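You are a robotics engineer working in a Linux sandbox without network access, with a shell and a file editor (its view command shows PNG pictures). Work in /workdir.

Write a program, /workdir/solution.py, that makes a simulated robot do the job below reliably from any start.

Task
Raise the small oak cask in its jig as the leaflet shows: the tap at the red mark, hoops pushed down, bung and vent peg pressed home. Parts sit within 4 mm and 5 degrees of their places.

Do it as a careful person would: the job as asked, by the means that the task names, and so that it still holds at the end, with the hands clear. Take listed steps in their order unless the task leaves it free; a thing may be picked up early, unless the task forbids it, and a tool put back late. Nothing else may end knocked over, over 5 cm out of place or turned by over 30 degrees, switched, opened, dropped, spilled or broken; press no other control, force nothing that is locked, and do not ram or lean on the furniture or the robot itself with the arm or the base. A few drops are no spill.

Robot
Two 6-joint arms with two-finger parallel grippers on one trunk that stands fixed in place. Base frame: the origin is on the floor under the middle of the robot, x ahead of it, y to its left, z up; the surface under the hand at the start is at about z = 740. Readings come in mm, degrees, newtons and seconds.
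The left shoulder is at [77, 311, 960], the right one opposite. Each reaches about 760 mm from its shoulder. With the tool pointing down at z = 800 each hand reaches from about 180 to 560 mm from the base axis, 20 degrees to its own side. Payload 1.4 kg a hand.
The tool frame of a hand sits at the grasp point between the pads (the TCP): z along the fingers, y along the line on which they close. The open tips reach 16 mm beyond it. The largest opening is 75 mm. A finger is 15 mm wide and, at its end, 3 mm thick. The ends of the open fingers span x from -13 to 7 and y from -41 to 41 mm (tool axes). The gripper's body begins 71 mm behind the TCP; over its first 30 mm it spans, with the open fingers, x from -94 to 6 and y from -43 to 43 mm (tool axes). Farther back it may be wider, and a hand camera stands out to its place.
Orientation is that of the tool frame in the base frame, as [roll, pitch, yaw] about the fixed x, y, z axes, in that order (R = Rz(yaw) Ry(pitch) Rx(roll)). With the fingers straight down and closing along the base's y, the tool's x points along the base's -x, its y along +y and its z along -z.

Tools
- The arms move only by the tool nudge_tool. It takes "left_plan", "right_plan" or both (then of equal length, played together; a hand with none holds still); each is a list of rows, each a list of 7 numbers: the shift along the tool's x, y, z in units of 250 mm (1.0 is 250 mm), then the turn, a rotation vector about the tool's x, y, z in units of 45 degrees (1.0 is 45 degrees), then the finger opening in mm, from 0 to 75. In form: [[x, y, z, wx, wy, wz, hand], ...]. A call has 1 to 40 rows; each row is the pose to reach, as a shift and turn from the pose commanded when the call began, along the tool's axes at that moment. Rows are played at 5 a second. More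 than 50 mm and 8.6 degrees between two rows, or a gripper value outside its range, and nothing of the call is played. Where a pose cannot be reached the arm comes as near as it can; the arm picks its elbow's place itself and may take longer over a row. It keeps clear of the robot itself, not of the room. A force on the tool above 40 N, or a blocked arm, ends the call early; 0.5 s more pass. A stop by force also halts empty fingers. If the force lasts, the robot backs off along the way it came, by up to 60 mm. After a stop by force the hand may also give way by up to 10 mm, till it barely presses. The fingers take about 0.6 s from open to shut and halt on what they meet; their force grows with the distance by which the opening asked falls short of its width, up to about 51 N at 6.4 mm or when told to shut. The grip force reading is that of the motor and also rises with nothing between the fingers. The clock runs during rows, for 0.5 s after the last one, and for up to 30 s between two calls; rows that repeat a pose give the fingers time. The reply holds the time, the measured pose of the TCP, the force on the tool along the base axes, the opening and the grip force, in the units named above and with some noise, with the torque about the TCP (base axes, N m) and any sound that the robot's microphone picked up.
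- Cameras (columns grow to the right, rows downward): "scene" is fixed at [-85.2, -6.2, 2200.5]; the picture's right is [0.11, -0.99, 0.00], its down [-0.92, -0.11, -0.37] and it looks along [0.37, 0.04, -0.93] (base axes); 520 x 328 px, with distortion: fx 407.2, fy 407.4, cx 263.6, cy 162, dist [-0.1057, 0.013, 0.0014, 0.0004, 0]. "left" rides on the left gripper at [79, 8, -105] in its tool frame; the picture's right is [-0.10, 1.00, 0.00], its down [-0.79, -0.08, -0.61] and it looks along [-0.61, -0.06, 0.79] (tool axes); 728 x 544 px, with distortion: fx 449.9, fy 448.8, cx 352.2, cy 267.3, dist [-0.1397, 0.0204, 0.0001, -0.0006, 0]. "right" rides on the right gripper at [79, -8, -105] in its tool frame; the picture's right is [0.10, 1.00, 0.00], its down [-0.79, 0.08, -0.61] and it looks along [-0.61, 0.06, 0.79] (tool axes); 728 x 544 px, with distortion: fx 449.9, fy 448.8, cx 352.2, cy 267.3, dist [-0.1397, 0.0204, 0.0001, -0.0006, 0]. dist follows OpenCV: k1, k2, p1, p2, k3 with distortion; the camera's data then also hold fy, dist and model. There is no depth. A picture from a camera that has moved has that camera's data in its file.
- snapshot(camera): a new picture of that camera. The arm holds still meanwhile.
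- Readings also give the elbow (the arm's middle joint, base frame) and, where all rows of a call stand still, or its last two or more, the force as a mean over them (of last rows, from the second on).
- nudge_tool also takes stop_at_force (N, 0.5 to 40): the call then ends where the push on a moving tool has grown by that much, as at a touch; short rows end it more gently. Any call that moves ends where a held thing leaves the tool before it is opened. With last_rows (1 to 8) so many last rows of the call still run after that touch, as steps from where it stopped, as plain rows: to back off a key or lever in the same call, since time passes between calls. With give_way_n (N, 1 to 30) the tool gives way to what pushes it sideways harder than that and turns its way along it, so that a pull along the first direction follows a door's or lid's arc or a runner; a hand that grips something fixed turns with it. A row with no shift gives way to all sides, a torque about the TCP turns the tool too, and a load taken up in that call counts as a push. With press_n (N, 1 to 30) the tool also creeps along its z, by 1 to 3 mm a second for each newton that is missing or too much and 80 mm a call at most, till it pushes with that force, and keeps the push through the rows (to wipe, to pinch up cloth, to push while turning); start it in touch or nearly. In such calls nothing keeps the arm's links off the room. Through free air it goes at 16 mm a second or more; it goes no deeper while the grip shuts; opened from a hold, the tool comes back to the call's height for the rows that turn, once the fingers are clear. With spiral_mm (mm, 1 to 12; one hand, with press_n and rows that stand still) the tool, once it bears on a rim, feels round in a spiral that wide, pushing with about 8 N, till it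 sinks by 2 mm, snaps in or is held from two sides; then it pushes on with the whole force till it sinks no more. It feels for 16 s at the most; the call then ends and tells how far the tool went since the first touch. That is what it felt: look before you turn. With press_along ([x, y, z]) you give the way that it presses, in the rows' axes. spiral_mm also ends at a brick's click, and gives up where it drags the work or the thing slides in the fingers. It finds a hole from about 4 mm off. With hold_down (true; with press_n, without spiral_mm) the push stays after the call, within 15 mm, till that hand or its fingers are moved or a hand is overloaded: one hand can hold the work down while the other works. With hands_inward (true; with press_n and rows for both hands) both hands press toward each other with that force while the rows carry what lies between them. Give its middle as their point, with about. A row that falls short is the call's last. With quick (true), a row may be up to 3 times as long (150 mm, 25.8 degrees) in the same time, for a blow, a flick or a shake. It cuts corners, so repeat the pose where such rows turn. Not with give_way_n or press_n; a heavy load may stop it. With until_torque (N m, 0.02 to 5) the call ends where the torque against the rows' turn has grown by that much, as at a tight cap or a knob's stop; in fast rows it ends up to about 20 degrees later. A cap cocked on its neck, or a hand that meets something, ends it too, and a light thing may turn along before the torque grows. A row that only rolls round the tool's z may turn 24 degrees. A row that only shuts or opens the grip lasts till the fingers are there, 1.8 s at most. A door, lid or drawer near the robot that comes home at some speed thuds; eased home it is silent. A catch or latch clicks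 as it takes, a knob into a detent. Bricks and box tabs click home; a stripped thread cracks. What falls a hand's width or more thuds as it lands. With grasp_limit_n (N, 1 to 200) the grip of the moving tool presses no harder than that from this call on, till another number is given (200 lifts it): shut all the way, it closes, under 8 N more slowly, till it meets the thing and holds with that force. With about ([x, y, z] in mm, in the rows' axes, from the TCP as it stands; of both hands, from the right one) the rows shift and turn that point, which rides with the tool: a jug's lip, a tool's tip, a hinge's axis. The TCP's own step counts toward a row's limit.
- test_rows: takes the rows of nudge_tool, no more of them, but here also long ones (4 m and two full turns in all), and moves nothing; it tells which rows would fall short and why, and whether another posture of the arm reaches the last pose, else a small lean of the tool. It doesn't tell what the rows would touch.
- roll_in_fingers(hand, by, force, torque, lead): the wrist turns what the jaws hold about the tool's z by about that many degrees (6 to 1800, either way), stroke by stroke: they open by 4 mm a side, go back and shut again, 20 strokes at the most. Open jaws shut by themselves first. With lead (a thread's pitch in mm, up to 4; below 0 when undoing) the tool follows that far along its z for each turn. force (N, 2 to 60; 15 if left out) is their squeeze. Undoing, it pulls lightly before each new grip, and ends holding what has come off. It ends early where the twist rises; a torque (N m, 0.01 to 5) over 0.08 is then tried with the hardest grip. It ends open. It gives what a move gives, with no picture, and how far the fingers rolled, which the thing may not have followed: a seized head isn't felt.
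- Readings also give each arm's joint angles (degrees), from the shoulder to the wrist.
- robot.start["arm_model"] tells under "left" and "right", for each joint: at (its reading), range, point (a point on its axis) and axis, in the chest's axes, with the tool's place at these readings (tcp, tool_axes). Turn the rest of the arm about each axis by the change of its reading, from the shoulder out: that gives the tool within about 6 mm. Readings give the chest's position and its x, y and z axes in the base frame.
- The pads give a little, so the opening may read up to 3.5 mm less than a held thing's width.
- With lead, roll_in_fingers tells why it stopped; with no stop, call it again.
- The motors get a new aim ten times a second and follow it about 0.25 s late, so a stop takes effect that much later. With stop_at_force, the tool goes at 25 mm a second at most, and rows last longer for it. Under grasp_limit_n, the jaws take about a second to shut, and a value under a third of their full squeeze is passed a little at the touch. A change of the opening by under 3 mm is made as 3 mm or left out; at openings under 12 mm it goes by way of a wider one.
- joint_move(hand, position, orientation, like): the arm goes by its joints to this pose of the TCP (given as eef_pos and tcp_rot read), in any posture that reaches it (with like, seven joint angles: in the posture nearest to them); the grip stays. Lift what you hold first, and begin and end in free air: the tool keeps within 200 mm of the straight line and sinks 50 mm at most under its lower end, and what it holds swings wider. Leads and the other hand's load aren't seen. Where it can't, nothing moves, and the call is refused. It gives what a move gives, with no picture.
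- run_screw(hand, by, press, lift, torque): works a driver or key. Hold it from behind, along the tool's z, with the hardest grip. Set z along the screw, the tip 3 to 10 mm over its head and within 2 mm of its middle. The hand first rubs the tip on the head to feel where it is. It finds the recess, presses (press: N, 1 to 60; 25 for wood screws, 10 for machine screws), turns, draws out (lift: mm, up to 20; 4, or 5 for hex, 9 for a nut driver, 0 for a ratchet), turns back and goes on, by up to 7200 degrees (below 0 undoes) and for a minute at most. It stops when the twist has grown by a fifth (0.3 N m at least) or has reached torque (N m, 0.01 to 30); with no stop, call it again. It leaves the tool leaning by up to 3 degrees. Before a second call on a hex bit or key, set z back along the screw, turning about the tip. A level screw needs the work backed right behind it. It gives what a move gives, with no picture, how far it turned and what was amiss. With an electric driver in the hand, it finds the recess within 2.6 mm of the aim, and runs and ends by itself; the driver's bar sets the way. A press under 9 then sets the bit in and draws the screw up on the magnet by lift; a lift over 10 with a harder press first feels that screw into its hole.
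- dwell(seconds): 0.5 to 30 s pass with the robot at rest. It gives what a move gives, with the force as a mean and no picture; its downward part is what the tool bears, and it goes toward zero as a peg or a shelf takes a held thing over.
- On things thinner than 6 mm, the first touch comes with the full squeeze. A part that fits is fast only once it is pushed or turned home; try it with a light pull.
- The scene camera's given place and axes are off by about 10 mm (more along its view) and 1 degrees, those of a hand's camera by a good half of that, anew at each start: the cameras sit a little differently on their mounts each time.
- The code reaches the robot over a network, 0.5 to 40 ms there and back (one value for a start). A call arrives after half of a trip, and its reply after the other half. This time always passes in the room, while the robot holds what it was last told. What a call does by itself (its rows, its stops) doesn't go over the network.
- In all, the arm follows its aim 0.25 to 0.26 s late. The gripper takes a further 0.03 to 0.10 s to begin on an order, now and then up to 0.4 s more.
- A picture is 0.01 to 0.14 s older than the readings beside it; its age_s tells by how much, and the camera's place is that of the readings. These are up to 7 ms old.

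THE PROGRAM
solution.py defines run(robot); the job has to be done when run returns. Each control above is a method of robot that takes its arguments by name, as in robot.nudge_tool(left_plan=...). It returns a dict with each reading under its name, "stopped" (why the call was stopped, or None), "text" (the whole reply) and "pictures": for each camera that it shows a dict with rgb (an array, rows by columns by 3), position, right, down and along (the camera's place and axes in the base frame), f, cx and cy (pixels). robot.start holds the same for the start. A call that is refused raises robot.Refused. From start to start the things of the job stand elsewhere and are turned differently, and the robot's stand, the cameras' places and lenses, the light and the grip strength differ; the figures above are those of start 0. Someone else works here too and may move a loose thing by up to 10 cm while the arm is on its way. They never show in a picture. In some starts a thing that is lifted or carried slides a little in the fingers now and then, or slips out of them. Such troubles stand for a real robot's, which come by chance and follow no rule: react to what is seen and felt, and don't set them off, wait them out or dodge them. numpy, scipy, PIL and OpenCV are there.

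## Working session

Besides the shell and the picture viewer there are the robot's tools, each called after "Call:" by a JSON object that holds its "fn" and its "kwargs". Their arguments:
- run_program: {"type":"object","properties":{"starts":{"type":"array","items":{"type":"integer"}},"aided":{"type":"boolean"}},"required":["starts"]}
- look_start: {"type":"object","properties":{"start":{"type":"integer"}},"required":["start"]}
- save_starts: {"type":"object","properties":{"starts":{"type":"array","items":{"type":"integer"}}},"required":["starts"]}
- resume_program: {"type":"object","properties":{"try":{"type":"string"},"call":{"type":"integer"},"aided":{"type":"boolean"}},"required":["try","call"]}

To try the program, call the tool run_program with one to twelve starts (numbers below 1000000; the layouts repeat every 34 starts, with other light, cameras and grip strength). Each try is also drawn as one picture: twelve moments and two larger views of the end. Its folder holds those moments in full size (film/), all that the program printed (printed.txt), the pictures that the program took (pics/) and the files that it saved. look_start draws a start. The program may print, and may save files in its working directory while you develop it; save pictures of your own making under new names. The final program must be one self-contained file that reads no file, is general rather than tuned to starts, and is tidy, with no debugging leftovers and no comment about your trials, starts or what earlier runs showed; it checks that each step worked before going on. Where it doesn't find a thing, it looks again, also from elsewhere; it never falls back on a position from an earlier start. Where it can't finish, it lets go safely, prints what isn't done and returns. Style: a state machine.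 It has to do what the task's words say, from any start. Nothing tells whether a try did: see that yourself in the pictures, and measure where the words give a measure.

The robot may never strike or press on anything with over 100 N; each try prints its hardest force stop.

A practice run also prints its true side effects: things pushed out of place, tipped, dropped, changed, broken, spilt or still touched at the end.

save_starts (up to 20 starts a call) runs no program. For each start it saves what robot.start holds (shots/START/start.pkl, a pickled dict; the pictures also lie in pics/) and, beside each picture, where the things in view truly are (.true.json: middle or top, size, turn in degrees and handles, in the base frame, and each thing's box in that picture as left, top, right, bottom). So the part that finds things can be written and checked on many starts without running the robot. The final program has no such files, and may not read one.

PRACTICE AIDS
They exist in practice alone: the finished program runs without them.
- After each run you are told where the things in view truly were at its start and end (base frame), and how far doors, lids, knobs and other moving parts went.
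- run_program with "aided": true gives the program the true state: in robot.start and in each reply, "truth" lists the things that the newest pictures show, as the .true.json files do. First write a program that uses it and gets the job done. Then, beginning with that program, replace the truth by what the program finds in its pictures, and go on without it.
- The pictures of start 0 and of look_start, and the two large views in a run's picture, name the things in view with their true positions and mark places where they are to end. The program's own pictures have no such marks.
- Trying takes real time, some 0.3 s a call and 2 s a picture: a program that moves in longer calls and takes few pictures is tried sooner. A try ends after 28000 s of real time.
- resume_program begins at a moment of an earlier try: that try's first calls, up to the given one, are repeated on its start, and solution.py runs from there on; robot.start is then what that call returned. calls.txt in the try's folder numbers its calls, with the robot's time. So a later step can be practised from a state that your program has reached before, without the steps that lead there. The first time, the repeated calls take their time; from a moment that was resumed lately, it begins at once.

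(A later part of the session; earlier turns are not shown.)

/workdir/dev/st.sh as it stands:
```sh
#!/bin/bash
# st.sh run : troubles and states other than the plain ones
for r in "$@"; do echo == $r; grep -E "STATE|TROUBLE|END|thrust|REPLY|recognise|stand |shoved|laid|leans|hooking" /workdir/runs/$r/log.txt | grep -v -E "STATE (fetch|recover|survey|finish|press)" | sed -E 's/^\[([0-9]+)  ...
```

Call:
{"fn": "run_program", "kwargs": {"starts": [42,38,40,51,37,46,52,64], "aided": true}}

```text
start 42: the program ran to its end; ended at 358 s after 131 calls; force stops 0; side effects: none; picture: runs/050_start42/film.png
truly, at the start (base frame, mm): tap stave middle [391.0, -133.0, 821.0], turned -58.0 degrees; oak stave middle [430.0, -170.0, 821.0], turned -58.0 degrees; oak stave middle [458.0, -214.0, 821.0], turned -58.0 degrees; oak stave middle [485.0, -258.0, 821.0], turned -58.0 degrees; oak stave middle [513.0, -302.0, 821.0], turned -58.0 degrees; oak stave middle [479.0, 443.0, 821.0], turned -94.0 degrees; oak stave middle [475.0, 391.0, 821.0], turned -94.0 degrees; oak stave middle [473.0, 340.0, 821.0], turned -94.0 degrees; oak stave middle [468.0, 288.0, 821.0], turned -94.0 degrees; oak stave middle [464.0, 236.0, 821.0], turned -94.0 degrees; iron hoop middle [691.0, 303.0, 750.0], turned -104.0 degrees; iron hoop middle [773.0, 503.0, 750.0], turned -80.0 degrees; copper hoop middle [748.0, -306.0, 748.0], turned -101.0 degrees; cask bottom middle [742.0, 24.0, 751.0], turned -89.0 degrees; cask head middle [724.0, -130.0, 750.0], turned -117.0 degrees; rubber bung middle [459.0, -405.0, 761.0], turned -119.0 degrees
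truly, at the end (base frame, mm): tap stave middle [391.0, -133.0, 821.0], turned -58.0 degrees; oak stave middle [430.0, -170.0, 821.0], turned -58.0 degrees; oak stave middle [458.0, -214.0, 821.0], turned -58.0 degrees; oak stave middle [485.0, -258.0, 821.0], turned -58.0 degrees; oak stave middle [513.0, -302.0, 821.0], turned -58.0 degrees; oak stave middle [479.0, 443.0, 821.0], turned -94.0 degrees; oak stave middle [475.0, 391.0, 821.0], turned -94.0 degrees; oak stave middle [473.0, 340.0, 821.0], turned -94.0 degrees; oak stave middle [468.0, 288.0, 821.0], turned -94.0 degrees; oak stave middle [464.0, 236.0, 821.0], turned -94.0 degrees; iron hoop middle [589.0, 90.0, 765.0], turned -136.0 degrees; iron hoop middle [773.0, 503.0, 750.0], turned -80.0 degrees; copper hoop middle [748.0, -306.0, 748.0], turned -101.0 degrees; cask bottom middle [742.0, 24.0, 751.0], turned -89.0 degrees; cask head middle [724.0, -130.0, 750.0], turned -117.0 degrees; rubber bung middle [459.0, -405.0, 761.0], turned -119.0 degrees
Giving up: the fingertips cannot get at the bottom. Not in place: bottom, first rack stave 0, first rack stave 1, first rack stave 2, first rack stave 3, first rack stave 4, second rack stave 0, second rack stave 1, second rack stave 2, second rack stave 3, second rack stave 4, copper hoop, second iron hoop, head, bung, peg.
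END left 16 clock 358.2

start 38: the program ran to its end; ended at 3012 s after 1168 calls; force stops 0; side effects: none; picture: runs/050_start38/film.png
truly, at the start (base frame, mm): tap stave middle [451.0, -51.0, 821.0], turned -94.0 degrees; oak stave middle [460.0, -104.0, 821.0], turned -94.0 degrees; oak stave middle [456.0, -156.0, 821.0], turned -94.0 degrees; oak stave middle [452.0, -208.0, 821.0], turned -94.0 degrees; oak stave middle [448.0, -260.0, 821.0], turned -94.0 degrees; oak stave middle [420.0, 509.0, 821.0], turned -93.0 degrees; oak stave middle [417.0, 457.0, 821.0], turned -93.0 degrees; oak stave middle [415.0, 405.0, 821.0], turned -93.0 degrees; oak stave middle [411.0, 353.0, 821.0], turned -93.0 degrees; oak stave middle [408.0, 301.0, 821.0], turned -93.0 degrees; iron hoop middle [668.0, 310.0, 750.0], turned -121.0 degrees; iron hoop middle [571.0, 543.0, 750.0], turned -109.0 degrees; copper hoop middle [648.0, -214.0, 748.0], turned -89.0 degrees; cask bottom middle [711.0, 91.0, 751.0], turned -86.0 degrees; cask head middle [578.0, -63.0, 750.0], turned -91.0 degrees; rubber bung middle [427.0, -378.0, 761.0], turned -98.0 degrees
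truly, at the end (base frame, mm): tap stave middle [663.0, -13.0, 762.0], turned -180.0 degrees; oak stave middle [462.0, -104.0, 821.0], turned -95.0 degrees; oak stave middle [458.0, -156.0, 821.0], turned -95.0 degrees; oak stave middle [453.0, -208.0, 821.0], turned -95.0 degrees; oak stave middle [448.0, -260.0, 821.0], turned -95.0 degrees; oak stave middle [420.0, 509.0, 821.0], turned -93.0 degrees; oak stave middle [417.0, 457.0, 821.0], turned -93.0 degrees; oak stave middle [415.0, 405.0, 821.0], turned -93.0 degrees; oak stave middle [411.0, 353.0, 821.0], turned -93.0 degrees; oak stave middle [408.0, 301.0, 821.0], turned -93.0 degrees; iron hoop middle [731.0, 307.0, 750.0], turned 33.0 degrees; iron hoop middle [571.0, 543.0, 750.0], turned -109.0 degrees; copper hoop middle [648.0, -214.0, 748.0], turned -89.0 degrees; cask bottom middle [540.0, 140.0, 780.0], turned -90.0 degrees; cask head middle [578.0, -72.0, 750.0], turned -92.0 degrees; rubber bung middle [427.0, -378.0, 761.0], turned -98.0 degrees
Giving up: the fingers have missed the first rack stave 0. Not in place: first rack stave 0, first rack stave 1, first rack stave 2, first rack stave 3, first rack stave 4, second rack stave 0, second rack stave 1, second rack stave 2, second rack stave 3, second rack stave 4, copper hoop, second iron hoop, head, bung, peg.
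END left 15 clock 3012.0

start 40: the program ran to its end; ended at 867 s after 294 calls; force stops 0; side effects: none; picture: runs/050_start40/film.png
truly, at the start (base frame, mm): tap stave middle [444.0, -46.0, 821.0], turned -112.0 degrees; oak stave middle [438.0, -99.0, 821.0], turned -112.0 degrees; oak stave middle [419.0, -148.0, 821.0], turned -112.0 degrees; oak stave middle [400.0, -196.0, 821.0], turned -112.0 degrees; oak stave middle [380.0, -244.0, 821.0], turned -112.0 degrees; oak stave middle [378.0, 449.0, 821.0], turned -80.0 degrees; oak stave middle [387.0, 398.0, 821.0], turned -80.0 degrees; oak stave middle [397.0, 347.0, 821.0], turned -80.0 degrees; oak stave middle [405.0, 295.0, 821.0], turned -80.0 degrees; oak stave middle [414.0, 244.0, 821.0], turned -80.0 degrees; iron hoop middle [671.0, 297.0, 750.0], turned -92.0 degrees; iron hoop middle [647.0, 472.0, 750.0], turned -79.0 degrees; copper hoop middle [761.0, -291.0, 748.0], turned -64.0 degrees; cask bottom middle [687.0, 49.0, 751.0], turned -90.0 degrees; cask head middle [680.0, -96.0, 750.0], turned -80.0 degrees; rubber bung middle [521.0, -414.0, 761.0], turned -112.0 degrees
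truly, at the end (base frame, mm): tap stave middle [444.0, -46.0, 821.0], turned -112.0 degrees; oak stave middle [438.0, -99.0, 821.0], turned -112.0 degrees; oak stave middle [419.0, -148.0, 821.0], turned -112.0 degrees; oak stave middle [400.0, -196.0, 821.0], turned -112.0 degrees; oak stave middle [380.0, -244.0, 821.0], turned -112.0 degrees; oak stave middle [387.0, 398.0, 821.0], turned -80.0 degrees; oak stave middle [397.0, 347.0, 821.0], turned -80.0 degrees; oak stave middle [405.0, 295.0, 821.0], turned -80.0 degrees; oak stave middle [414.0, 244.0, 821.0], turned -80.0 degrees; iron hoop middle [539.0, 90.0, 765.0], turned -96.0 degrees; iron hoop middle [647.0, 472.0, 750.0], turned -79.0 degrees; copper hoop middle [761.0, -291.0, 748.0], turned -64.0 degrees; cask bottom middle [718.0, 43.0, 751.0], turned -44.0 degrees; cask head middle [680.0, -97.0, 750.0], turned -80.0 degrees; rubber bung middle [521.0, -414.0, 761.0], turned -112.0 degrees; vent peg middle [567.0, -433.0, 766.0], turned -112.0 degrees
Giving up: the bottom cannot be brought within reach. Not in place: bottom, first rack stave 0, first rack stave 1, first rack stave 2, first rack stave 3, first rack stave 4, second rack stave 0, second rack stave 1, second rack stave 2, second rack stave 3, second rack stave 4, copper hoop, second iron hoop, head, bung, peg.
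END left 16 clock 867.0

start 51: the program ran to its end; ended at 2311 s after 1039 calls; force stops 0; side effects: none; picture: runs/050_start51/film.png
truly, at the start (base frame, mm): tap stave middle [389.0, 41.0, 821.0], turned -90.0 degrees; oak stave middle [403.0, -11.0, 821.0], turned -90.0 degrees; oak stave middle [403.0, -63.0, 821.0], turned -90.0 degrees; oak stave middle [403.0, -115.0, 821.0], turned -90.0 degrees; oak stave middle [403.0, -167.0, 821.0], turned -90.0 degrees; oak stave middle [448.0, 514.0, 821.0], turned -114.0 degrees; oak stave middle [427.0, 466.0, 821.0], turned -114.0 degrees; oak stave middle [407.0, 418.0, 821.0], turned -114.0 degrees; oak stave middle [384.0, 371.0, 821.0], turned -114.0 degrees; oak stave middle [363.0, 324.0, 821.0], turned -114.0 degrees; iron hoop middle [630.0, 367.0, 750.0], turned -96.0 degrees; iron hoop middle [686.0, 549.0, 750.0], turned -91.0 degrees; copper hoop middle [734.0, -255.0, 748.0], turned -65.0 degrees; cask bottom middle [695.0, 138.0, 751.0], turned -98.0 degrees; cask head middle [572.0, -70.0, 750.0], turned -117.0 degrees; rubber bung middle [471.0, -304.0, 761.0], turned -79.0 degrees
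truly, at the end (base frame, mm): tap stave middle [465.0, 140.0, 830.0], turned -90.0 degrees; oak stave middle [490.0, 104.0, 830.0], turned -54.0 degrees; oak stave middle [590.0, 104.0, 830.0], turned 54.0 degrees; oak stave middle [521.0, 82.0, 830.0], turned -19.0 degrees; oak stave middle [559.0, 81.0, 830.0], turned 18.0 degrees; oak stave middle [521.0, 199.0, 830.0], turned -162.0 degrees; oak stave middle [590.0, 177.0, 830.0], turned 127.0 degrees; oak stave middle [559.0, 199.0, 830.0], turned 161.0 degrees; oak stave middle [602.0, 141.0, 830.0], turned 91.0 degrees; oak stave middle [490.0, 177.0, 830.0], turned -126.0 degrees; iron hoop middle [540.0, 140.0, 765.0], turned -129.0 degrees; iron hoop middle [540.0, 140.0, 895.0], turned -133.0 degrees; copper hoop middle [540.0, 140.0, 855.0], turned -1.0 degrees; cask head middle [540.0, 141.0, 903.0], turned -98.0 degrees; rubber bung middle [540.0, 141.0, 914.0], turned -64.0 degrees; vent peg middle [539.0, 139.0, 935.0], turned -63.0 degrees
END left 0 clock 2311.1

start 37: the program ran to its end; ended at 1218 s after 579 calls; force stops 0; side effects: belly hoop is still touched; picture: runs/050_start37/film.png
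truly, at the start (base frame, mm): tap stave middle [322.0, -134.0, 821.0], turned -63.0 degrees; oak stave middle [358.0, -174.0, 821.0], turned -63.0 degrees; oak stave middle [382.0, -220.0, 821.0], turned -63.0 degrees; oak stave middle [406.0, -266.0, 821.0], turned -63.0 degrees; oak stave middle [430.0, -312.0, 821.0], turned -63.0 degrees; oak stave middle [410.0, 515.0, 821.0], turned -103.0 degrees; oak stave middle [398.0, 464.0, 821.0], turned -103.0 degrees; oak stave middle [387.0, 413.0, 821.0], turned -103.0 degrees; oak stave middle [374.0, 363.0, 821.0], turned -103.0 degrees; oak stave middle [362.0, 312.0, 821.0], turned -103.0 degrees; iron hoop middle [628.0, 291.0, 750.0], turned -64.0 degrees; iron hoop middle [638.0, 482.0, 750.0], turned -68.0 degrees; copper hoop middle [638.0, -269.0, 748.0], turned -95.0 degrees; cask bottom middle [654.0, 70.0, 751.0], turned -86.0 degrees; cask head middle [626.0, -105.0, 750.0], turned -102.0 degrees; rubber bung middle [601.0, -411.0, 761.0], turned -118.0 degrees
truly, at the end (base frame, mm): tap stave middle [413.0, 90.0, 830.0], turned -90.0 degrees; oak stave middle [438.0, 127.0, 830.0], turned -126.0 degrees; oak stave middle [471.0, 31.0, 830.0], turned -18.0 degrees; oak stave middle [540.0, 55.0, 830.0], turned 54.0 degrees; oak stave middle [510.0, 32.0, 830.0], turned 18.0 degrees; oak stave middle [509.0, 150.0, 830.0], turned 162.0 degrees; oak stave middle [541.0, 128.0, 830.0], turned 126.0 degrees; oak stave middle [469.0, 149.0, 830.0], turned -161.0 degrees; oak stave middle [551.0, 91.0, 830.0], turned 91.0 degrees; oak stave middle [439.0, 54.0, 830.0], turned -55.0 degrees; iron hoop middle [489.0, 90.0, 765.0], turned -109.0 degrees; iron hoop middle [638.0, 482.0, 750.0], turned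 -68.0 degrees; copper hoop middle [356.0, -318.0, 984.0], turned -6.0 degrees; cask bottom middle [490.0, 90.0, 780.0], turned -90.0 degrees; cask head middle [626.0, -105.0, 750.0], turned -102.0 degrees; rubber bung middle [601.0, -411.0, 761.0], turned -118.0 degrees
Giving up: the copper hoop cannot be set down as it is held. Not in place: copper hoop, second iron hoop, head, bung, peg.
END left 5 clock 1217.7

start 46: the program ran to its end; ended at 1598 s after 728 calls; force stops 0; side effects: none; picture: runs/050_start46/film.png
truly, at the start (base frame, mm): tap stave middle [386.0, -106.0, 821.0], turned -84.0 degrees; oak stave middle [405.0, -156.0, 821.0], turned -84.0 degrees; oak stave middle [410.0, -208.0, 821.0], turned -84.0 degrees; oak stave middle [415.0, -260.0, 821.0], turned -84.0 degrees; oak stave middle [420.0, -312.0, 821.0], turned -84.0 degrees; oak stave middle [418.0, 515.0, 821.0], turned -107.0 degrees; oak stave middle [403.0, 465.0, 821.0], turned -107.0 degrees; oak stave middle [389.0, 415.0, 821.0], turned -107.0 degrees; oak stave middle [373.0, 365.0, 821.0], turned -107.0 degrees; oak stave middle [358.0, 315.0, 821.0], turned -107.0 degrees; iron hoop middle [623.0, 254.0, 750.0], turned -79.0 degrees; iron hoop middle [566.0, 528.0, 750.0], turned -80.0 degrees; copper hoop middle [658.0, -305.0, 748.0], turned -73.0 degrees; cask bottom middle [634.0, 43.0, 751.0], turned -88.0 degrees; cask head middle [571.0, -90.0, 750.0], turned -90.0 degrees; rubber bung middle [349.0, -419.0, 761.0], turned -73.0 degrees
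truly, at the end (base frame, mm): tap stave middle [414.0, 91.0, 830.0], turned -91.0 degrees; oak stave middle [470.0, 32.0, 830.0], turned -18.0 degrees; oak stave middle [439.0, 126.0, 830.0], turned -126.0 degrees; oak stave middle [540.0, 53.0, 830.0], turned 54.0 degrees; oak stave middle [508.0, 31.0, 830.0], turned 17.0 degrees; oak stave middle [511.0, 153.0, 830.0], turned 162.0 degrees; oak stave middle [540.0, 126.0, 830.0], turned 125.0 degrees; oak stave middle [469.0, 149.0, 830.0], turned -161.0 degrees; oak stave middle [551.0, 91.0, 830.0], turned 90.0 degrees; oak stave middle [439.0, 55.0, 830.0], turned -55.0 degrees; iron hoop middle [490.0, 90.0, 765.0], turned -114.0 degrees; iron hoop middle [566.0, 528.0, 750.0], turned -80.0 degrees; copper hoop middle [574.0, -268.0, 748.0], turned -53.0 degrees; cask bottom middle [490.0, 90.0, 780.0], turned -90.0 degrees; cask head middle [571.0, -90.0, 750.0], turned -90.0 degrees; vent peg middle [397.0, -404.0, 766.0], turned -73.0 degrees
Giving up: the right arm cannot follow a straight way. Not in place: copper hoop, second iron hoop, head, bung, peg.
END left 5 clock 1598.1

start 52: the program ran to its end; ended at 848 s after 288 calls; force stops 0; side effects: none; picture: runs/050_start52/film.png
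truly, at the start (base frame, mm): tap stave middle [383.0, -69.0, 821.0], turned -85.0 degrees; oak stave middle [401.0, -119.0, 821.0], turned -85.0 degrees; oak stave middle [406.0, -171.0, 821.0], turned -85.0 degrees; oak stave middle [410.0, -223.0, 821.0], turned -85.0 degrees; oak stave middle [415.0, -275.0, 821.0], turned -85.0 degrees; oak stave middle [397.0, 493.0, 821.0], turned -92.0 degrees; oak stave middle [395.0, 441.0, 821.0], turned -92.0 degrees; oak stave middle [394.0, 389.0, 821.0], turned -92.0 degrees; oak stave middle [391.0, 337.0, 821.0], turned -92.0 degrees; oak stave middle [389.0, 285.0, 821.0], turned -92.0 degrees; iron hoop middle [590.0, 255.0, 750.0], turned -113.0 degrees; iron hoop middle [603.0, 499.0, 750.0], turned -109.0 degrees; copper hoop middle [708.0, -285.0, 748.0], turned -76.0 degrees; cask bottom middle [701.0, 63.0, 751.0], turned -91.0 degrees; cask head middle [646.0, -89.0, 750.0], turned -62.0 degrees; rubber bung middle [521.0, -433.0, 761.0], turned -112.0 degrees
truly, at the end (base frame, mm): tap stave middle [383.0, -69.0, 821.0], turned -85.0 degrees; oak stave middle [401.0, -119.0, 821.0], turned -85.0 degrees; oak stave middle [406.0, -171.0, 821.0], turned -85.0 degrees; oak stave middle [410.0, -223.0, 821.0], turned -85.0 degrees; oak stave middle [415.0, -275.0, 821.0], turned -85.0 degrees; oak stave middle [397.0, 493.0, 821.0], turned -92.0 degrees; oak stave middle [395.0, 441.0, 821.0], turned -92.0 degrees; oak stave middle [394.0, 389.0, 821.0], turned -92.0 degrees; oak stave middle [391.0, 337.0, 821.0], turned -92.0 degrees; oak stave middle [389.0, 285.0, 821.0], turned -92.0 degrees; iron hoop middle [539.0, 90.0, 765.0], turned -138.0 degrees; iron hoop middle [603.0, 499.0, 750.0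], turned -109.0 degrees; copper hoop middle [708.0, -285.0, 748.0], turned -76.0 degrees; cask bottom middle [724.0, 16.0, 751.0], turned -42.0 degrees; cask head middle [646.0, -86.0, 750.0], turned -62.0 degrees; rubber bung middle [521.0, -433.0, 761.0], turned -112.0 degrees
Giving up: the bottom cannot be brought within reach. Not in place: bottom, first rack stave 0, first rack stave 1, first rack stave 2, first rack stave 3, first rack stave 4, second rack stave 0, second rack stave 1, second rack stave 2, second rack stave 3, second rack stave 4, copper hoop, second iron hoop, head, bung, peg.
END left 16 clock 848.1

start 64: the program ran to its end; ended at 2171 s after 990 calls; force stops 0; side effects: none; picture: runs/050_start64/film.png
truly, at the start (base frame, mm): tap stave middle [464.0, -60.0, 821.0], turned -119.0 degrees; oak stave middle [450.0, -112.0, 821.0], turned -119.0 degrees; oak stave middle [425.0, -158.0, 821.0], turned -119.0 degrees; oak stave middle [399.0, -203.0, 821.0], turned -119.0 degrees; oak stave middle [374.0, -248.0, 821.0], turned -119.0 degrees; oak stave middle [378.0, 445.0, 821.0], turned -74.0 degrees; oak stave middle [392.0, 395.0, 821.0], turned -74.0 degrees; oak stave middle [408.0, 345.0, 821.0], turned -74.0 degrees; oak stave middle [421.0, 295.0, 821.0], turned -74.0 degrees; oak stave middle [435.0, 245.0, 821.0], turned -74.0 degrees; iron hoop middle [597.0, 286.0, 750.0], turned -69.0 degrees; iron hoop middle [641.0, 471.0, 750.0], turned -106.0 degrees; copper hoop middle [668.0, -284.0, 748.0], turned -105.0 degrees; cask bottom middle [645.0, 100.0, 751.0], turned -86.0 degrees; cask head middle [637.0, -122.0, 750.0], turned -90.0 degrees; rubber bung middle [380.0, -393.0, 761.0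], turned -104.0 degrees
truly, at the end (base frame, mm): tap stave middle [415.0, 92.0, 830.0], turned -91.0 degrees; oak stave middle [441.0, 128.0, 830.0], turned -127.0 degrees; oak stave middle [472.0, 149.0, 830.0], turned -163.0 degrees; oak stave middle [551.0, 90.0, 830.0], turned 90.0 degrees; oak stave middle [539.0, 53.0, 830.0], turned 54.0 degrees; oak stave middle [510.0, 148.0, 830.0], turned 162.0 degrees; oak stave middle [540.0, 126.0, 830.0], turned 125.0 degrees; oak stave middle [439.0, 55.0, 830.0], turned -56.0 degrees; oak stave middle [508.0, 31.0, 830.0], turned 17.0 degrees; oak stave middle [470.0, 32.0, 830.0], turned -19.0 degrees; iron hoop middle [490.0, 90.0, 765.0], turned -100.0 degrees; iron hoop middle [490.0, 90.0, 895.0], turned -144.0 degrees; copper hoop middle [490.0, 90.0, 855.0], turned -20.0 degrees; cask head middle [489.0, 91.0, 903.0], turned -66.0 degrees; rubber bung middle [489.0, 91.0, 915.0], turned -100.0 degrees; vent peg middle [488.0, 90.0, 935.0], turned -70.0 degrees
END left 0 clock 2170.9
```

```bash
awk 'NR%6==1' /tmp/mem.txt | head -20; cd /workdir/dev; ./st.sh 050_start42 050_start40 050_start52 050_start37 050_start46
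```

```text
18:21:21 3633 0.32
18:27:25 1771 1.38 388 383 378 385 384 396 378 388
18:33:29 1841 0.98 388 383 378 385 384 396 388
18:39:31 2385 0.56 388 383 384 396 388
18:45:33 2509 0.78 388 428 384 396
18:51:35 2750 0.77 444 384 422
18:57:36 2757 0.38 444 384 431
19:03:38 2736 0.53 444 387 431
== 050_start42
87 STATE arrange
87 TROUBLE arrange 2 Trouble('the fingertips cannot get at the bottom')
87 STATE search
100 recognise True 3 30 [730.3 23.8 750.7] tilt 0.39 z [-0. 0. 1.] x [-0. 1. -0.] ('cask bottom', ([12., 0., 0.]), -89.0, 0)
101 STATE arrange
101 TROUBLE arrange 4 Trouble('the fingertips cannot get at the bottom')
101 STATE search
114 recognise True 3 30 [730.7 23.7 750.4] tilt 0.42 z [-0. 0. 1.] x [-0. 1. -0.] ('cask bottom', ([11., 0., 1.]), -89.0, 0)
115 STATE arrange
115 TROUBLE arrange 6 Trouble('the fingertips cannot get at the bottom')
115 STATE search
128 recognise True 3 30 [731.1 23.7 750.3] tilt 0.40 z [-0. 0. 1.] x [-0. 1. -0.] ('cask bottom', ([11., 0., 1.]), -89.0, 0)
129 STATE arrange
129 TROUBLE arrange 8 Trouble('the fingertips cannot get at the bottom')
129 STATE give_up
131 END ['bottom', 'st', 'st', 'st', 'st', 'st', 'st', 'st', 'st', 'st', 'st', 'copper hoop', 'second iron hoop', 'head', 'bung', 'peg']
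== 050_start40
90 STATE arrange
99 shoved to [711.3 130.1 750.9] ('cask bottom', ([-6., -1., 0.]), -92.0, 0)
99 STATE search
113 recognise True 3 30 [712.8 134. 750.8] tilt 0.54 z [-0. 0. 1.] x [0.1 1. -0.] ('cask bottom', ([-9., 4., 0.]), -95.0, 0)
119 recognise True 5 10 [712.4 137.4 752.2] tilt 0.70 z [-0. 0. 1.] x [0.1 1. -0.] ('cask bottom', ([-8., 1., -1.]), -95.0, 0)
120 STATE arrange
135 STATE arrange
144 shoved to [727.4 86.9 756.9] ('cask bottom', ([-1., 7., -6.]), -42.0, 0)
144 STATE search
158 recognise True 3 30 [736. 94.2 750.5] tilt 0.71 z [-0. 0. 1.] x [-0.7 0.7 -0.] ('cask bottom', ([-10., 1., 1.]), -41.0, 0)
165 recognise True 5 10 [734.8 95.6 752.] tilt 0.57 z [-0. 0. 1.] x [-0.8 0.7 -0.] ('cask bottom', ([-9., -1., -1.]), -41.0, 0)
166 STATE arrange
176 shoved to [719.4 53.3 752.] ('cask bottom', ([-1., 11., -1.]), -43.0, 0)
176 STATE search
190 recognise True 3 30 [728.3 65. 750.6] tilt 0.31 z [-0. 0. 1.] x [-0.7 0.7 -0.] ('cask bottom', ([-10., -1., 0.]), -43.0, 0)
197 recognise True 5 10 [726.6 64.9 752.] tilt 0.57 z [-0. 0. 1.] x [-0.7 0.7 -0.] ('cask bottom', ([-9., -1., -1.]), -43.0, 0)
198 STATE arrange
208 shoved to [711.2 22.6 752.] ('cask bottom', ([-2., 13., -1.]), -47.0, 0)
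208 STATE search
222 recognise True 3 30 [718.9 37. 750.7] tilt 0.24 z [-0. 0. 1.] x [-0.7 0.7 -0.] ('cask bottom', ([-10., -1., 0.]), -47.0, 0)
229 recognise True 5 10 [717.6 37. 752.] tilt 0.60 z [-0. 0. 1.] x [-0.7 0.7 -0.] ('cask bottom', ([-9., -1., -1.]), -47.0, 0)
230 STATE arrange
238 shoved to [740.1 76. 752.] ('cask bottom', ([-15., -3., -1.]), -43.0, 0)
238 STATE search
252 recognise True 3 30 [734.9 72.7 750.6] tilt 0.72 z [-0. 0. 1.] x [-0.7 0.7 -0.] ('cask bottom', ([-10., 0., 0.]), -43.0, 0)
259 recognise True 5 10 [733. 73.7 752.1] tilt 0.46 z [-0. 0. 1.] x [-0.7 0.7 -0.] ('cask bottom', ([-8., -1., -1.]), -43.0, 0)
260 STATE arrange
270 shoved to [725.2 29.4 752.1] ('cask bottom', ([-6., 14., -1.]), -45.0, 0)
270 STATE search
284 recognise True 3 30 [728.6 44.1 750.7] tilt 0.37 z [-0. 0. 1.] x [-0.7 0.7 -0.] ('cask bottom', ([-11., -1., 0.]), -44.0, 0)
291 recognise True 5 10 [725.7 44.4 752.1] tilt 0.35 z [-0. 0. 1.] x [-0.7 0.7 -0.] ('cask bottom', ([-8., -1., -1.]), -44.0, 0)
292 STATE arrange
292 TROUBLE arrange 9 Trouble('the bottom cannot be brought within reach')
292 STATE give_up
294 END ['bottom', 'st', 'st', 'st', 'st', 'st', 'st', 'st', 'st', 'st', 'st', 'copper hoop', 'second iron hoop', 'head', 'bung', 'peg']
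== 050_start52
88 STATE arrange
97 shoved to [695.9 20.6 750.7] ('cask bottom', ([-3., 13., 0.]), -91.0, 0)
97 STATE search
111 recognise True 3 30 [699.1 27.8 750.4] tilt 0.82 z [-0. 0. 1.] x [0. 1. -0.] ('cask bottom', ([-7., 7., 1.]), -90.0, 0)
118 recognise True 5 10 [699.2 32.7 751.9] tilt 0.78 z [-0. 0. 1.] x [0. 1. -0.] ('cask bottom', ([-7., 2., -1.]), -90.0, 0)
119 STATE arrange
128 shoved to [707. 77. 751.9] ('cask bottom', ([-8., -5., -1.]), -87.0, 0)
128 STATE search
142 recognise True 3 30 [708. 74. 750.3] tilt 0.57 z [-0. -0. 1.] x [-0. 1. 0.] ('cask bottom', ([-10., -2., 1.]), -88.0, 0)
149 recognise True 5 10 [706.4 72.7 751.6] tilt 0.68 z [-0. -0. 1.] x [-0. 1. 0.] ('cask bottom', ([-8., -1., -1.]), -88.0, 0)
150 STATE arrange
159 shoved to [714.2 117. 751.6] ('cask bottom', ([-6., 3., -1.]), -90.0, 0)
159 STATE search
173 recognise True 3 30 [716. 120.8 750.5] tilt 0.73 z [-0. 0. 1.] x [0. 1. -0.] ('cask bottom', ([-9., 3., 0.]), -91.0, 0)
179 recognise True 5 10 [715.3 123.5 751.7] tilt 0.59 z [-0. 0. 1.] x [0. 1. -0.] ('cask bottom', ([-8., 1., -1.]), -91.0, 0)
180 STATE arrange
189 REPLY nudge_tool stopped in row 14 (left hand): the held thing left the tool; the commanded pose is now the measured one []
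194 STATE arrange
202 shoved to [741.4 65.7 755.2] ('cask bottom', ([-6., 13., -4.]), -41.0, 0)
202 STATE search
216 recognise True 3 30 [744.4 78.1 749.8] tilt 0.47 z [-0. 0. 1.] x [-0.8 0.7 -0.] ('cask bottom', ([-10., 1., 1.]), -40.0, 0)
223 recognise True 5 10 [742.8 78.9 751.7] tilt 0.59 z [-0. 0. 1.] x [-0.8 0.7 -0.] ('cask bottom', ([-9., 0., -1.]), -40.0, 0)
224 STATE arrange
234 shoved to [735. 34.6 751.7] ('cask bottom', ([-5., 14., -1.]), -41.0, 0)
234 STATE search
248 recognise True 3 30 [738.8 50.9 750.6] tilt 0.36 z [-0. 0. 1.] x [-0.8 0.7 -0.] ('cask bottom', ([-10., -1., 0.]), -40.0, 0)
254 recognise True 5 10 [737.9 51.1 752.] tilt 0.49 z [-0. 0. 1.] x [-0.8 0.6 -0.] ('cask bottom', ([-9., -1., -1.]), -40.0, 0)
255 STATE arrange
265 shoved to [730. 6.8 752.] ('cask bottom', ([-5., 10., -1.]), -42.0, 0)
265 STATE search
279 recognise True 3 30 [732.3 11.3 751.1] tilt 0.65 z [-0. 0. 1.] x [-0.7 0.7 -0.] ('cask bottom', ([-8., 5., -0.]), -42.0, 0)
285 recognise True 5 10 [731.6 15.9 751.7] tilt 0.40 z [-0. 0. 1.] x [-0.7 0.7 -0.] ('cask bottom', ([-8., 0., -1.]), -42.0, 0)
286 STATE arrange
286 TROUBLE arrange 9 Trouble('the bottom cannot be brought within reach')
286 STATE give_up
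288 END ['bottom', 'st', 'st', 'st', 'st', 'st', 'st', 'st', 'st', 'st', 'st', 'copper hoop', 'second iron hoop', 'head', 'bung', 'peg']
== 050_start37
87 STATE arrange
363 STATE inspect
366 leans [2.8 1.6 5.2 0. 0.2 0. 2.8 5.6 2.4 0.] 2--0003-25 clarity [3. 0. 0. 5. 4. 4. 5. 1. 4. 0.]
368 leans [2.8 1.8 0. 0. 0. 0. 2.6 5.6 2.4 0.] 2--0003-25 clarity [3. 0. 0. 5. 4. 4. 5. 1. 4. 0.]
371 leans [0.6 1.8 2.4 0.8 0. 1. 5. 0. 2.2 4.6] 2--0003-25 clarity [1. -0. 0. 3. -0. 4. 0. 2. 6. 6.]
477 STATE inspect
480 leans [2. 0.8 0.8 0.2 0. 0. 1.8 1.8 0.4 1.8] 1000002101 clarity [5. 5. 6. 5. 5. 5. 5. 5. 6. 4.]
504 hooking slot 5.8 [9. 5. 0.] [-3. 0. 0.]
504 TROUBLE place 1 Trouble('the right arm cannot follow a straight way')
504 STATE inspect
508 leans [2. 0.8 0.4 1.2 0.6 0.4 4. 1.4 0.8 1.6] 1000002101 clarity [6. 6. 0. 3. 1. 4. 1. 5. 6. 7.]
511 leans [2. 0.8 1. 0.8 0. 0.6 2.6 1.8 0.6 0.] 1000002101 clarity [4. 5. 5. 4. 4. 4. 4. 4. 4. -0.]
523 hooking slot 6.8 [4. 11. 0.] [-2. -1. 0.]
523 TROUBLE place 2 Trouble('the right arm cannot follow a straight way')
524 STATE inspect
527 leans [1.2 0.6 0.8 1.6 0.8 0.8 2.4 1.4 0.4 1.2] 1000002101 clarity [4. 4. 4. 0. 1. 5. 3. 7. 9. 7.]
530 leans [2.4 0.8 1. 0.2 0. 0. 2. 1.6 0.6 1.6] 1000002101 clarity [5. 5. 4. 6. 6. 5. 3. 3. 8. 6.]
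542 hooking slot 5.8 [7. 4. 0.] [-2. 0. 0.]
542 TROUBLE place 3 Trouble('the right arm cannot follow a straight way')
542 TROUBLE recover 4 Trouble('the copper hoop cannot be set down as it is held')
542 STATE inspect
546 leans [2. 0.6 0.2 1. 0.4 0.4 4.2 1.4 0.6 1.6] 1000002101 clarity [6. 5. 0. 2. 1. 4. 1. 5. 7. 7.]
549 leans [2. 0.8 0.8 0.8 0. 0.6 2. 1.6 0.6 0.] 1000002101 clarity [4. 4. 5. 4. 4. 4. 5. 4. 4. -0.]
561 hooking slot 6.2 [5. 8. 0.] [-3. -1. 0.]
561 TROUBLE place 5 Trouble('the right arm cannot follow a straight way')
561 STATE inspect
565 leans [1.4 0.6 0.6 0.4 0.4 0.4 2.2 1.6 0.8 1.4] 1000002101 clarity [4. 5. 4. 4. 4. 5. 5. 6. 9. 7.]
575 hooking slot 5.8 [9. 5. 0.] [-2. 0. 0.]
575 TROUBLE place 6 Trouble('the right arm cannot follow a straight way')
576 TROUBLE recover 7 Trouble('the copper hoop cannot be set down as it is held')
576 STATE give_up
579 END ['copper hoop', 'second iron hoop', 'head', 'bung', 'peg']
== 050_start46
85 STATE arrange
366 STATE inspect
370 leans [0.2 0. 2.8 6.8 1.6 0. 0. 0. 0.6 4.8] 0--0100-04 clarity [3. -0. 0. 0. 4. 5. 4. 2. 6. 4.]
372 leans [0.2 0. 0. 7.4 1.4 0. 0. 0. 0.8 5.] 0--0100-04 clarity [3. -0. 0. 0. 4. 5. 4. 2. 6. 4.]
375 leans [0.2 5.8 4.2 0.6 2. 3.4 0. 0. 0.2 3.8] 0--0100-04 clarity [4. 1. 0. 4. 4. 2. -0. -0. 2. 5.]
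409 STATE inspect
412 leans [1.4 6.2 7.8 0. 0.6 0. 0.4 4.4 0.2 3.2] 0--0100503 clarity [4. 0. 0. -0. 4. 5. 4. 5. 5. -0.]
415 leans [0.6 1. 0. 0. 1.4 0. 0. 4.4 1. 4.4] 0--0100503 clarity [4. 0. 0. 1. 5. 3. 3. 4. 4. 6.]
418 leans [0.4 6.4 4.6 0.8 2. 2.6 0. 0. 0.6 3.4] 0--0100503 clarity [3. 1. 0. 4. 4. 1. 0. 0. 2. 5.]
453 STATE inspect
457 leans [4. 1.8 2. 7.2 1.4 0. 0. 4. 0.8 3.2] 31-0100503 clarity [4. 4. 0. 0. 4. 5. 4. 5. 6. 5.]
459 leans [3.2 1.8 1.8 7.8 1.6 0. 0. 4. 0.4 3.4] 31-0100503 clarity [4. 4. 0. 0. 4. 4. 4. 5. 7. 5.]
463 leans [3.2 1.4 4. 0.6 1.8 2.2 0. 0. 0.6 2.6] 31-0100503 clarity [4. 4. 0. 4. 4. 2. -0. 0. 2. 5.]
502 STATE inspect
505 leans [0.6 0.2 0. 0.4 1. 1.2 0.8 4.8 1.2 0.] 0000100400 clarity [4. 3. 4. 5. 0. 1. 2. 2. 4. 0.]
508 leans [1.2 0.8 0. 0.4 0.8 0. 0. 4.2 0.6 0.8] 0000100400 clarity [3. 6. 5. 4. 5. 4. 3. 3. 4. 3.]
522 REPLY nudge_tool stopped in row 4 (right hand): the held thing left the tool; the commanded pose is now the measured one []
522 TROUBLE place 1 Trouble('the copper hoop has slipped out of the fingers')
524 STATE search
537 recognise True 3 6 [647.5 -286. 747.7] tilt 0.80 z [-0. 0. 1.] x [1. 0. 0.] ('copper hoop', ([3., 5., 0.]), -69.0, 0)
543 recognise True 5 0 [646.1 -285.1 748.9] tilt 0.27 z [-0. 0. 1.] x [1. 0. 0.] ('copper hoop', ([5., 4., -1.]), -69.0, 0)
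561 REPLY nudge_tool None ['right hand out of reach, approached as far as the arm can: row 3 (row 3: the arm would meet the other arm; short by 5.0 mm and 1.0 degrees)']
561 TROUBLE place 2 Trouble('the right arm was kept from its pose')
561 STATE inspect
566 leans [0.4 0.6 2.8 0.6 1.8 0.4 0.4 3.8 0.4 0.4] 0000100400 clarity [5. 4. 0. 4. 4. 4. 3. 5. 8. 6.]
569 leans [0. 1.4 0. 0. 1.2 0. 0.6 4.6 0.6 0.] 0000100400 clarity [-0. 4. 5. 4. 3. -0. 3. 3. 3. -0.]
578 REPLY nudge_tool None ['right hand out of reach, approached as far as the arm can: row 3 (row 3: the arm would meet the other arm; short by 7.0 mm and 1.0 degrees)']
578 TROUBLE place 3 Trouble('the right arm was kept from its pose')
579 REPLY nudge_tool None ['right hand out of reach, approached as far as the arm can: row 2 (row 2: the arm would meet the other arm; short by 6.0 mm and 1.0 degrees)']
585 laid down [570. -270. 748.] ('copper hoop', ([2., -2., 0.]), -68.0, 0)
585 STATE search
598 recognise True 3 6 [568.3 -275.4 747.6] tilt 1.08 z [-0. 0. 1.] x [1. 0. 0.] ('copper hoop', ([4., 3., 0.]), -68.0, 0)
604 recognise True 5 0 [567.2 -275. 748.9] tilt 0.31 z [-0. 0. 1.] x [1. 0. 0.] ('copper hoop', ([5., 3., -1.]), -68.0, 0)
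615 REPLY nudge_tool stopped in row 7 (right hand): the held thing left the tool; the commanded pose is now the measured one []
615 TROUBLE fetch 4 Trouble('the copper hoop has slipped out of the fingers')
617 STATE search
630 recognise True 3 6 [567. -270.7 747.8] tilt 1.07 z [-0. 0. 1.] x [1. 0. 0.] ('copper hoop', ([3., 8., 0.]), -61.0, 0)
648 REPLY nudge_tool None ['right hand out of reach, approached as far as the arm can: row 3 (row 3: the arm would meet the other arm; short by 5.0 mm and 1.0 degrees)']
649 REPLY nudge_tool None ['right hand out of reach, approached as far as the arm can: row 1 (row 1: the arm would meet the other arm; short by 17.0 mm and 2.0 degrees)']
653 hooking slot 7.2 [2. 13. 0.] [1. -2. 0.]
653 TROUBLE place 5 Trouble('the right arm cannot follow a straight way')
653 STATE inspect
658 leans [0.6 0.4 2.6 0.8 1.8 0.6 0.4 4. 0.6 0.6] 0000100400 clarity [5. 5. 0. 4. 5. 4. 3. 5. 8. 6.]
661 leans [0. 1.6 0.2 0. 1.4 0. 0.6 4.6 0.6 0.] 0000100400 clarity [-0. 4. 5. 4. 3. -0. 3. 3. 3. -0.]
675 hooking slot 7.8 [-2. 13. 0.] [1. -2. 0.]
675 TROUBLE place 6 Trouble('the right arm cannot follow a straight way')
682 laid down [570. -270. 748.] ('copper hoop', ([5., 2., 0.]), -57.0, 0)
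682 STATE search
695 recognise True 3 6 [569.3 -270.8 747.1] tilt 1.17 z [-0. 0. 1.] x [1. 0. 0.] ('copper hoop', ([6., 3., 1.]), -57.0, 0)
720 hooking slot 7.8 [-2. 13. 0.] [1. -2. 0.]
720 TROUBLE place 7 Trouble('the right arm cannot follow a straight way')
720 STATE give_up
726 laid down [570. -270. 748.] ('copper hoop', ([4., 2., 0.]), -53.0, 0)
728 END ['copper hoop', 'second iron hoop', 'head', 'bung', 'peg']
```

```bash
cd /workdir/dev; ./st.sh 050_start38 | cut -c1-150 | head -60;  ./st.sh 050_start51 050_start64 | grep -v leans | cut -c1-150
```

```text
== 050_start38
92 STATE arrange
97 REPLY nudge_tool stopped in row 40 (left hand): the arm was blocked; the commanded pose is now the measured one []
97 TROUBLE arrange 2 Trouble('the left arm was stopped in row 40 (left hand): the arm was blocked; the commanded pose is now the measured one')
98 STATE search
112 recognise True 3 30 [716.6 83.3 749.6] tilt 0.66 z [-0. 0. 1.] x [-0.1 1. -0.] ('cask bottom', ([-7., 8., 1.]), -86.0, 0)
113 STATE arrange
123 shoved to [724.4 127.7 749.6] ('cask bottom', ([-9., -5., 1.]), -80.0, 0)
123 STATE search
137 recognise True 3 30 [720.7 115.9 750.8] tilt 0.22 z [-0. -0. 1.] x [-0.2 1. -0.] ('cask bottom', ([-5., 7., 0.]), -79.0, 0)
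143 recognise True 5 10 [719.8 115.1 750.9] tilt 0.20 z [-0. -0. 1.] x [-0.2 1. -0.] ('cask bottom', ([-4., 8., 0.]), -79.0, 0)
144 STATE arrange
152 shoved to [719.8 160.1 750.9] ('cask bottom', ([0., -4., 0.]), -78.0, 0)
152 STATE search
166 recognise True 3 30 [730.1 146.9 750.5] tilt 1.01 z [-0. 0. 1.] x [-0.2 1. -0.] ('cask bottom', ([-9., 9., 1.]), -76.0, 0)
172 recognise True 5 10 [727.5 148.2 750.6] tilt 0.70 z [-0. 0. 1.] x [-0.2 1. -0.] ('cask bottom', ([-7., 8., 0.]), -76.0, 0)
173 STATE arrange
182 shoved to [719.7 192.5 750.6] ('cask bottom', ([2., -5., 0.]), -76.0, 0)
182 STATE search
196 recognise True 3 30 [729.1 180.7 750.4] tilt 0.75 z [-0. 0. 1.] x [-0.2 1. -0.] ('cask bottom', ([-7., 8., 1.]), -76.0, 0)
202 recognise True 5 10 [727.5 180.9 750.9] tilt 0.56 z [-0. -0. 1.] x [-0.2 1. 0.] ('cask bottom', ([-5., 8., 0.]), -76.0, 0)
203 STATE arrange
281 STATE inspect
285 leans [7. 6.6 0. 0. 0. 6.2 3.4 0. 3.8 0.] ---------- clarity [0. 0. -0. -0. -0. 0. 0. -0. 2. 1.]
287 leans [2.2 6.6 0. 0. 0. 6.2 6.6 0. 3.8 0.] ---------- clarity [0. 0. -0. -0. -0. 0. 0. -0. 2. 1.]
290 leans [1.8 6.4 6.6 0.2 7.2 3.8 0. 0. 0. 6.8] ---------- clarity [0. 0. -0. -0. -0. -0. -0. -0. -0. 0.]
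290 STATE search
304 recognise True 3 48 [332.5 138.1 752.] tilt 109.49 z [-0.9 0. -0.3] x [0.3 0. -0.9] ('tap stave', ([-4., 5., 0.]), -90.0, 110)
310 recognise True 5 16 [331.9 138.1 751.8] tilt 109.55 z [-0.9 0. -0.3] x [0.3 0. -0.9] ('tap stave', ([-4., 5., 0.]), -90.0, 110)
311 STATE hand_over
364 STATE inspect
367 leans [6. 0. 2. 0. 1.2 0. 3.2 0. 0. 0.] ---------- clarity [1. 1. 0. 0. 0. 0. 0. 0. -0. -0.]
370 leans [0. 0. 1. 3.2 3.6 0.8 0. 2. 0. 5.] ---------- clarity [0. -0. -0. 0. 0. 0. -0. 0. 1. 2.]
373 leans [0. 1.6 0.6 3. 6.8 0. 0. 0. 4.2 7.] ---------- clarity [3. 0. 0. -0. 0. -0. -0. 0. 0. 0.]
373 STATE search
386 recognise True 3 48 [607.1 -34. 756.8] tilt 89.98 z [0.2 -1. 0.] x [-0.8 -0.2 -0.5] ('tap stave', ([-8., 17., 1.]), 14.0, 92)
392 recognise True 5 16 [603.5 -23. 758.2] tilt 90.47 z [0.2 -1. -0.] x [-0.7 -0.1 -0.7] ('tap stave', ([-4., 6., -0.]), 14.0, 92)
393 STATE hand_over
446 STATE inspect
449 leans [5.8 5.8 7. 0. 0. 7.6 2.2 0. 0. 0.] ---------- clarity [2. 0. 0. -0. -0. 0. -0. 0. -0. 0.]
452 leans [0. 5.4 0. 0. 2.8 5.8 0.8 0. 7.4 0.2] ---------- clarity [2. 0. 0. 0. 0. 1. 0. 0. 0. 1.]
455 leans [0. 7.2 0. 0. 0. 7.8 7.4 3.4 0. 5.] ---------- clarity [0. 0. 0. 0. -1. -0. 0. 0. -0. 0.]
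455 STATE search
468 recognise True 3 48 [366.8 206.9 762.4] tilt 90.26 z [0.8 -0.6 -0.] x [0. -0. 1.] ('tap stave', ([-4., 6., -0.]), 54.0, 90)
474 recognise True 5 16 [366.5 208.3 762.4] tilt 89.23 z [0.8 -0.6 0.] x [-0. 0. 1.] ('tap stave', ([-3., 5., -0.]), 54.0, 90)
475 STATE hand_over
520 REPLY nudge_tool None ['heard: thud']
523 STATE inspect
526 leans [3.2 2.8 2.2 2.2 1.6 0. 0. 0.8 0.8 2.4] ---------- clarity [0. -0. 0. 0. 0. -0. 0. 0. 0. -0.]
529 leans [0.2 2.2 7.8 0. 0. 7.8 0. 0. 0. 0.] ---------- clarity [-0. 1. 0. -0. -0. 1. 0. -0. 0. 0.]
532 leans [5.2 1.2 4.2 0. 0. 0. 0. 0. 5.6 7.6] ---------- clarity [0. 0. -0. 1. 0. -0. -0. 0. 0. -0.]
532 STATE search
545 recognise True 3 48 [411.4 133. 759.5] tilt 98.53 z [1. 0. -0.1] x [-0.1 0. -1.] ('tap stave', ([-2., 5., -2.]), 92.0, 98)
551 recognise True 5 16 [412.1 133.2 758.4] tilt 97.92 z [1. 0. -0.1] x [-0.1 -0. -1.] ('tap stave', ([-3., 5., -0.]), 92.0, 98)
552 STATE hand_over
561 REPLY nudge_tool stopped in row 4 (left hand): the held thing left the tool; the commanded pose is now the measured one []
561 TROUBLE hand_over 1 Trouble('the st has slipped out of the fingers')
563 STATE search
576 stand first rack [460. -163.7] -95.03
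576 recognise True 3 48 [413.1 109.2 758.2] tilt 94.07 z [-1. -0.2 -0.1] x [-0.1 0.8 -0.5] ('tap stave', ([-5., 7., 2.]), 120.0, 80)
== 050_start51
87 STATE arrange
95 shoved to [704. 189.9 750.8] ('cask bottom', ([-7., -25., 0.]), -96.0, 0)
95 STATE search
109 recognise True 3 30 [714.6 172.1 750.2] tilt 0.74 z [-0. 0. 1.] x [0.1 1. 0.] ('cask bottom', ([-18., -7., 1.]), -96.0, 0)
115 recognise True 5 10 [712.9 172.7 750.9] tilt 0.52 z [-0. 0. 1.] x [0.1 1. -0.] ('cask bottom', ([-16., -8., 0.]), -96.0, 0)
116 STATE arrange
125 REPLY nudge_tool stopped in row 14 (left hand): the held thing left the tool; the commanded pose is now the measured one []
130 STATE arrange
139 shoved to [726.6 115.5 753.8] ('cask bottom', ([-7., 7., -3.]), -51.0, 0)
139 STATE search
153 recognise True 3 30 [735.4 129.8 750.4] tilt 0.39 z [-0. -0. 1.] x [-0.6 0.8 -0.] ('cask bottom', ([-16., -6., 1.]), -50.0, 0)
159 recognise True 5 10 [732.5 130.8 750.8] tilt 0.31 z [-0. -0. 1.] x [-0.6 0.8 -0.] ('cask bottom', ([-13., -7., 0.]), -50.0, 0)
160 STATE arrange
169 shoved to [732.5 210.8 750.8] ('cask bottom', ([-13., -10., 0.]), -50.0, 0)
169 STATE search
183 recognise True 3 30 [734.7 205.3 750.7] tilt 0.32 z [-0. 0. 1.] x [-0.6 0.8 -0.] ('cask bottom', ([-16., -4., 0.]), -50.0, 0)
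189 recognise True 5 10 [733.4 208.9 750.9] tilt 0.31 z [-0. -0. 1.] x [-0.6 0.8 -0.] ('cask bottom', ([-14., -8., 0.]), -50.0, 0)
190 STATE arrange
338 STATE inspect
452 TROUBLE fetch 1 Trouble('the st is not where it was')
453 STATE search
466 stand second rack [420.1 428.1] -113.22
466 recognise True 3 48 [439.8 476.5 823.9] tilt 0.28 z [-0. -0. 1.] x [-0.9 0.4 -0.] ('oak stave', ([-11., -10., -3.]), -114.0, 0)
503 STATE inspect
572 STATE inspect
651 STATE inspect
694 STATE inspect
703 STATE arrange
723 laid down [330. 180. 748.3] ('copper hoop', ([-8., -2., -0.]), 22.0, 0)
727 REPLY nudge_tool None ["left hand out of reach, approached as far as the arm can: row 25 (row 25: the arm would meet the robot's body; short by 4.
749 hooking slot 4.5 [14. -7. 0.] [-5. 0. 0.]
841 REPLY nudge_tool stopped in row 8 (left hand): the held thing left the tool; the commanded pose is now the measured one []
841 TROUBLE place 1 Trouble('the head has slipped out of the fingers')
843 STATE search
856 recognise True 3 6 [619.5 -74.7 750.4] tilt 1.12 z [-0. -0. 1.] x [1. 0. 0.] ('cask head', ([-18., -7., -0.]), -109.0, 0)
862 recognise True 5 2 [617.1 -74.7 751.1] tilt 1.03 z [-0. -0. 1.] x [1. 0. 0.] ('cask head', ([-16., -7., -1.]), -109.0, 0)
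940 thrust -15.00 (([-0.7, -0.2, 165.4]), ([0., 0.]), 30.0) False [-1.2 -0.9 0.5]
941 REPLY nudge_tool None ['heard: snap']
941 thrust -24.00 (([-0.8, -0.9, 161.7]), ([0.3, 0.3]), 30.0) True [-1.9 -0.9 -1.3]
959 TROUBLE fetch 1 Trouble('the fingers have missed the peg')
959 STATE search
972 stand tray [513.7 -295.6] 11.70
972 recognise False 3 18 [537.2 -290.7 765.4] tilt 0.03 z [0. -0. 1.] x [1. 0.2 -0.] None
994 stand tray [512.7 -296.4] 11.69
994 recognise True 9 18 [537.4 -290.6 765.7] tilt 1.99 z [0. -0. 1.] x [1. 0.2 -0.] None
1031 thrust -15.00 (([-1.4, -2.9, 177.5]), ([0.4, 0.4]), 49.5) False [-0.3 -0.4 3.]
1032 REPLY nudge_tool None ['heard: snap']
1032 thrust -24.00 (([-0.7, -2.8, 174.]), ([0.6, 0.4]), 49.4) True [-0.3 -0.2 1.1]
1039 END []
== 050_start64
70 REPLY nudge_tool stopped in row 8 (left hand): the held thing left the tool; the commanded pose is now the measured one []
70 TROUBLE fetch 1 Trouble('the first iron hoop has slipped out of the fingers')
72 STATE search
85 recognise True 3 6 [596. 279.8 751.] tilt 0.56 z [-0. -0. 1.] x [1. 0. 0.] ('iron hoop', ([-2., 1., -1.]), -73.0, 0)
114 STATE arrange
588 REPLY nudge_tool stopped in row 19 (left hand): the held thing left the tool; the commanded pose is now the measured one ['heard: thud']
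588 TROUBLE place 1 Trouble('the st has slipped out of the fingers')
590 STATE search
603 stand second rack [406.2 342.2] -74.21
603 recognise True 3 48 [340.2 63.2 748.1] tilt 90.53 z [0.3 -1. -0.] x [0. 0. -1.] ('oak stave', ([2., 5., -0.]), 15.0, 91)
609 recognise True 5 16 [340.4 63.6 747.8] tilt 90.75 z [0.3 -1. -0.] x [-0. 0. -1.] ('oak stave', ([2., 4., 0.]), 15.0, 91)
610 STATE hand_over
662 STATE inspect
670 STATE search
683 recognise True 3 48 [539.9 49.7 831.3] tilt 1.03 z [0. 0. 1.] x [0.8 -0.6 -0.] ('oak stave', ([0., 4., -1.]), 55.0, 0)
708 hooking slot 3.5 [4. -13. 0.] [-6. 2. 0.]
719 TROUBLE place 1 Trouble('the copper hoop has not gone over the staves')
720 STATE inspect
740 hooking slot 8.5 [-12. 14. 0.] [0. 0. 0.]
759 TROUBLE place 2 Trouble('the copper hoop has not gone over the staves')
760 STATE inspect
779 hooking slot 9.5 [-12. 4. 0.] [1. -1. 0.]
845 REPLY nudge_tool stopped in row 4 (right hand): the held thing left the tool; the commanded pose is now the measured one []
845 TROUBLE place 1 Trouble('the head has slipped out of the fingers')
847 STATE search
860 recognise True 3 6 [645.8 -126.9 749.6] tilt 0.14 z [0. -0. 1.] x [1. 0.1 -0.] ('cask head', ([5., 7., 0.]), -89.0, 0)
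866 recognise True 5 2 [648.1 -127.5 749.9] tilt 0.13 z [-0. 0. 1.] x [1. 0.1 0.] ('cask head', ([3., 8., 0.]), -89.0, 0)
941 thrust -15.00 (([-1.9, -0.4, 165.9]), ([0.6, 0.4]), -9.9) False [-0.8 -0.7 -0.6]
943 thrust -15.00 (([-1. , -0.4, 165.]), ([0.3, 0.1]), -9.9) False [-1.6 -1.9 1.1]
944 REPLY nudge_tool None ['heard: snap']
944 thrust -24.00 (([-1.9, 0.9, 161.6]), ([0.4, 0.2]), -9.8) True [1. 0.6 2.3]
983 REPLY nudge_tool None ['heard: snap']
983 thrust -15.00 (([-1. , -1. , 176.5]), ([0.4, 0.3]), 20.3) True [-0.3 0.5 1.7]
990 END []
```

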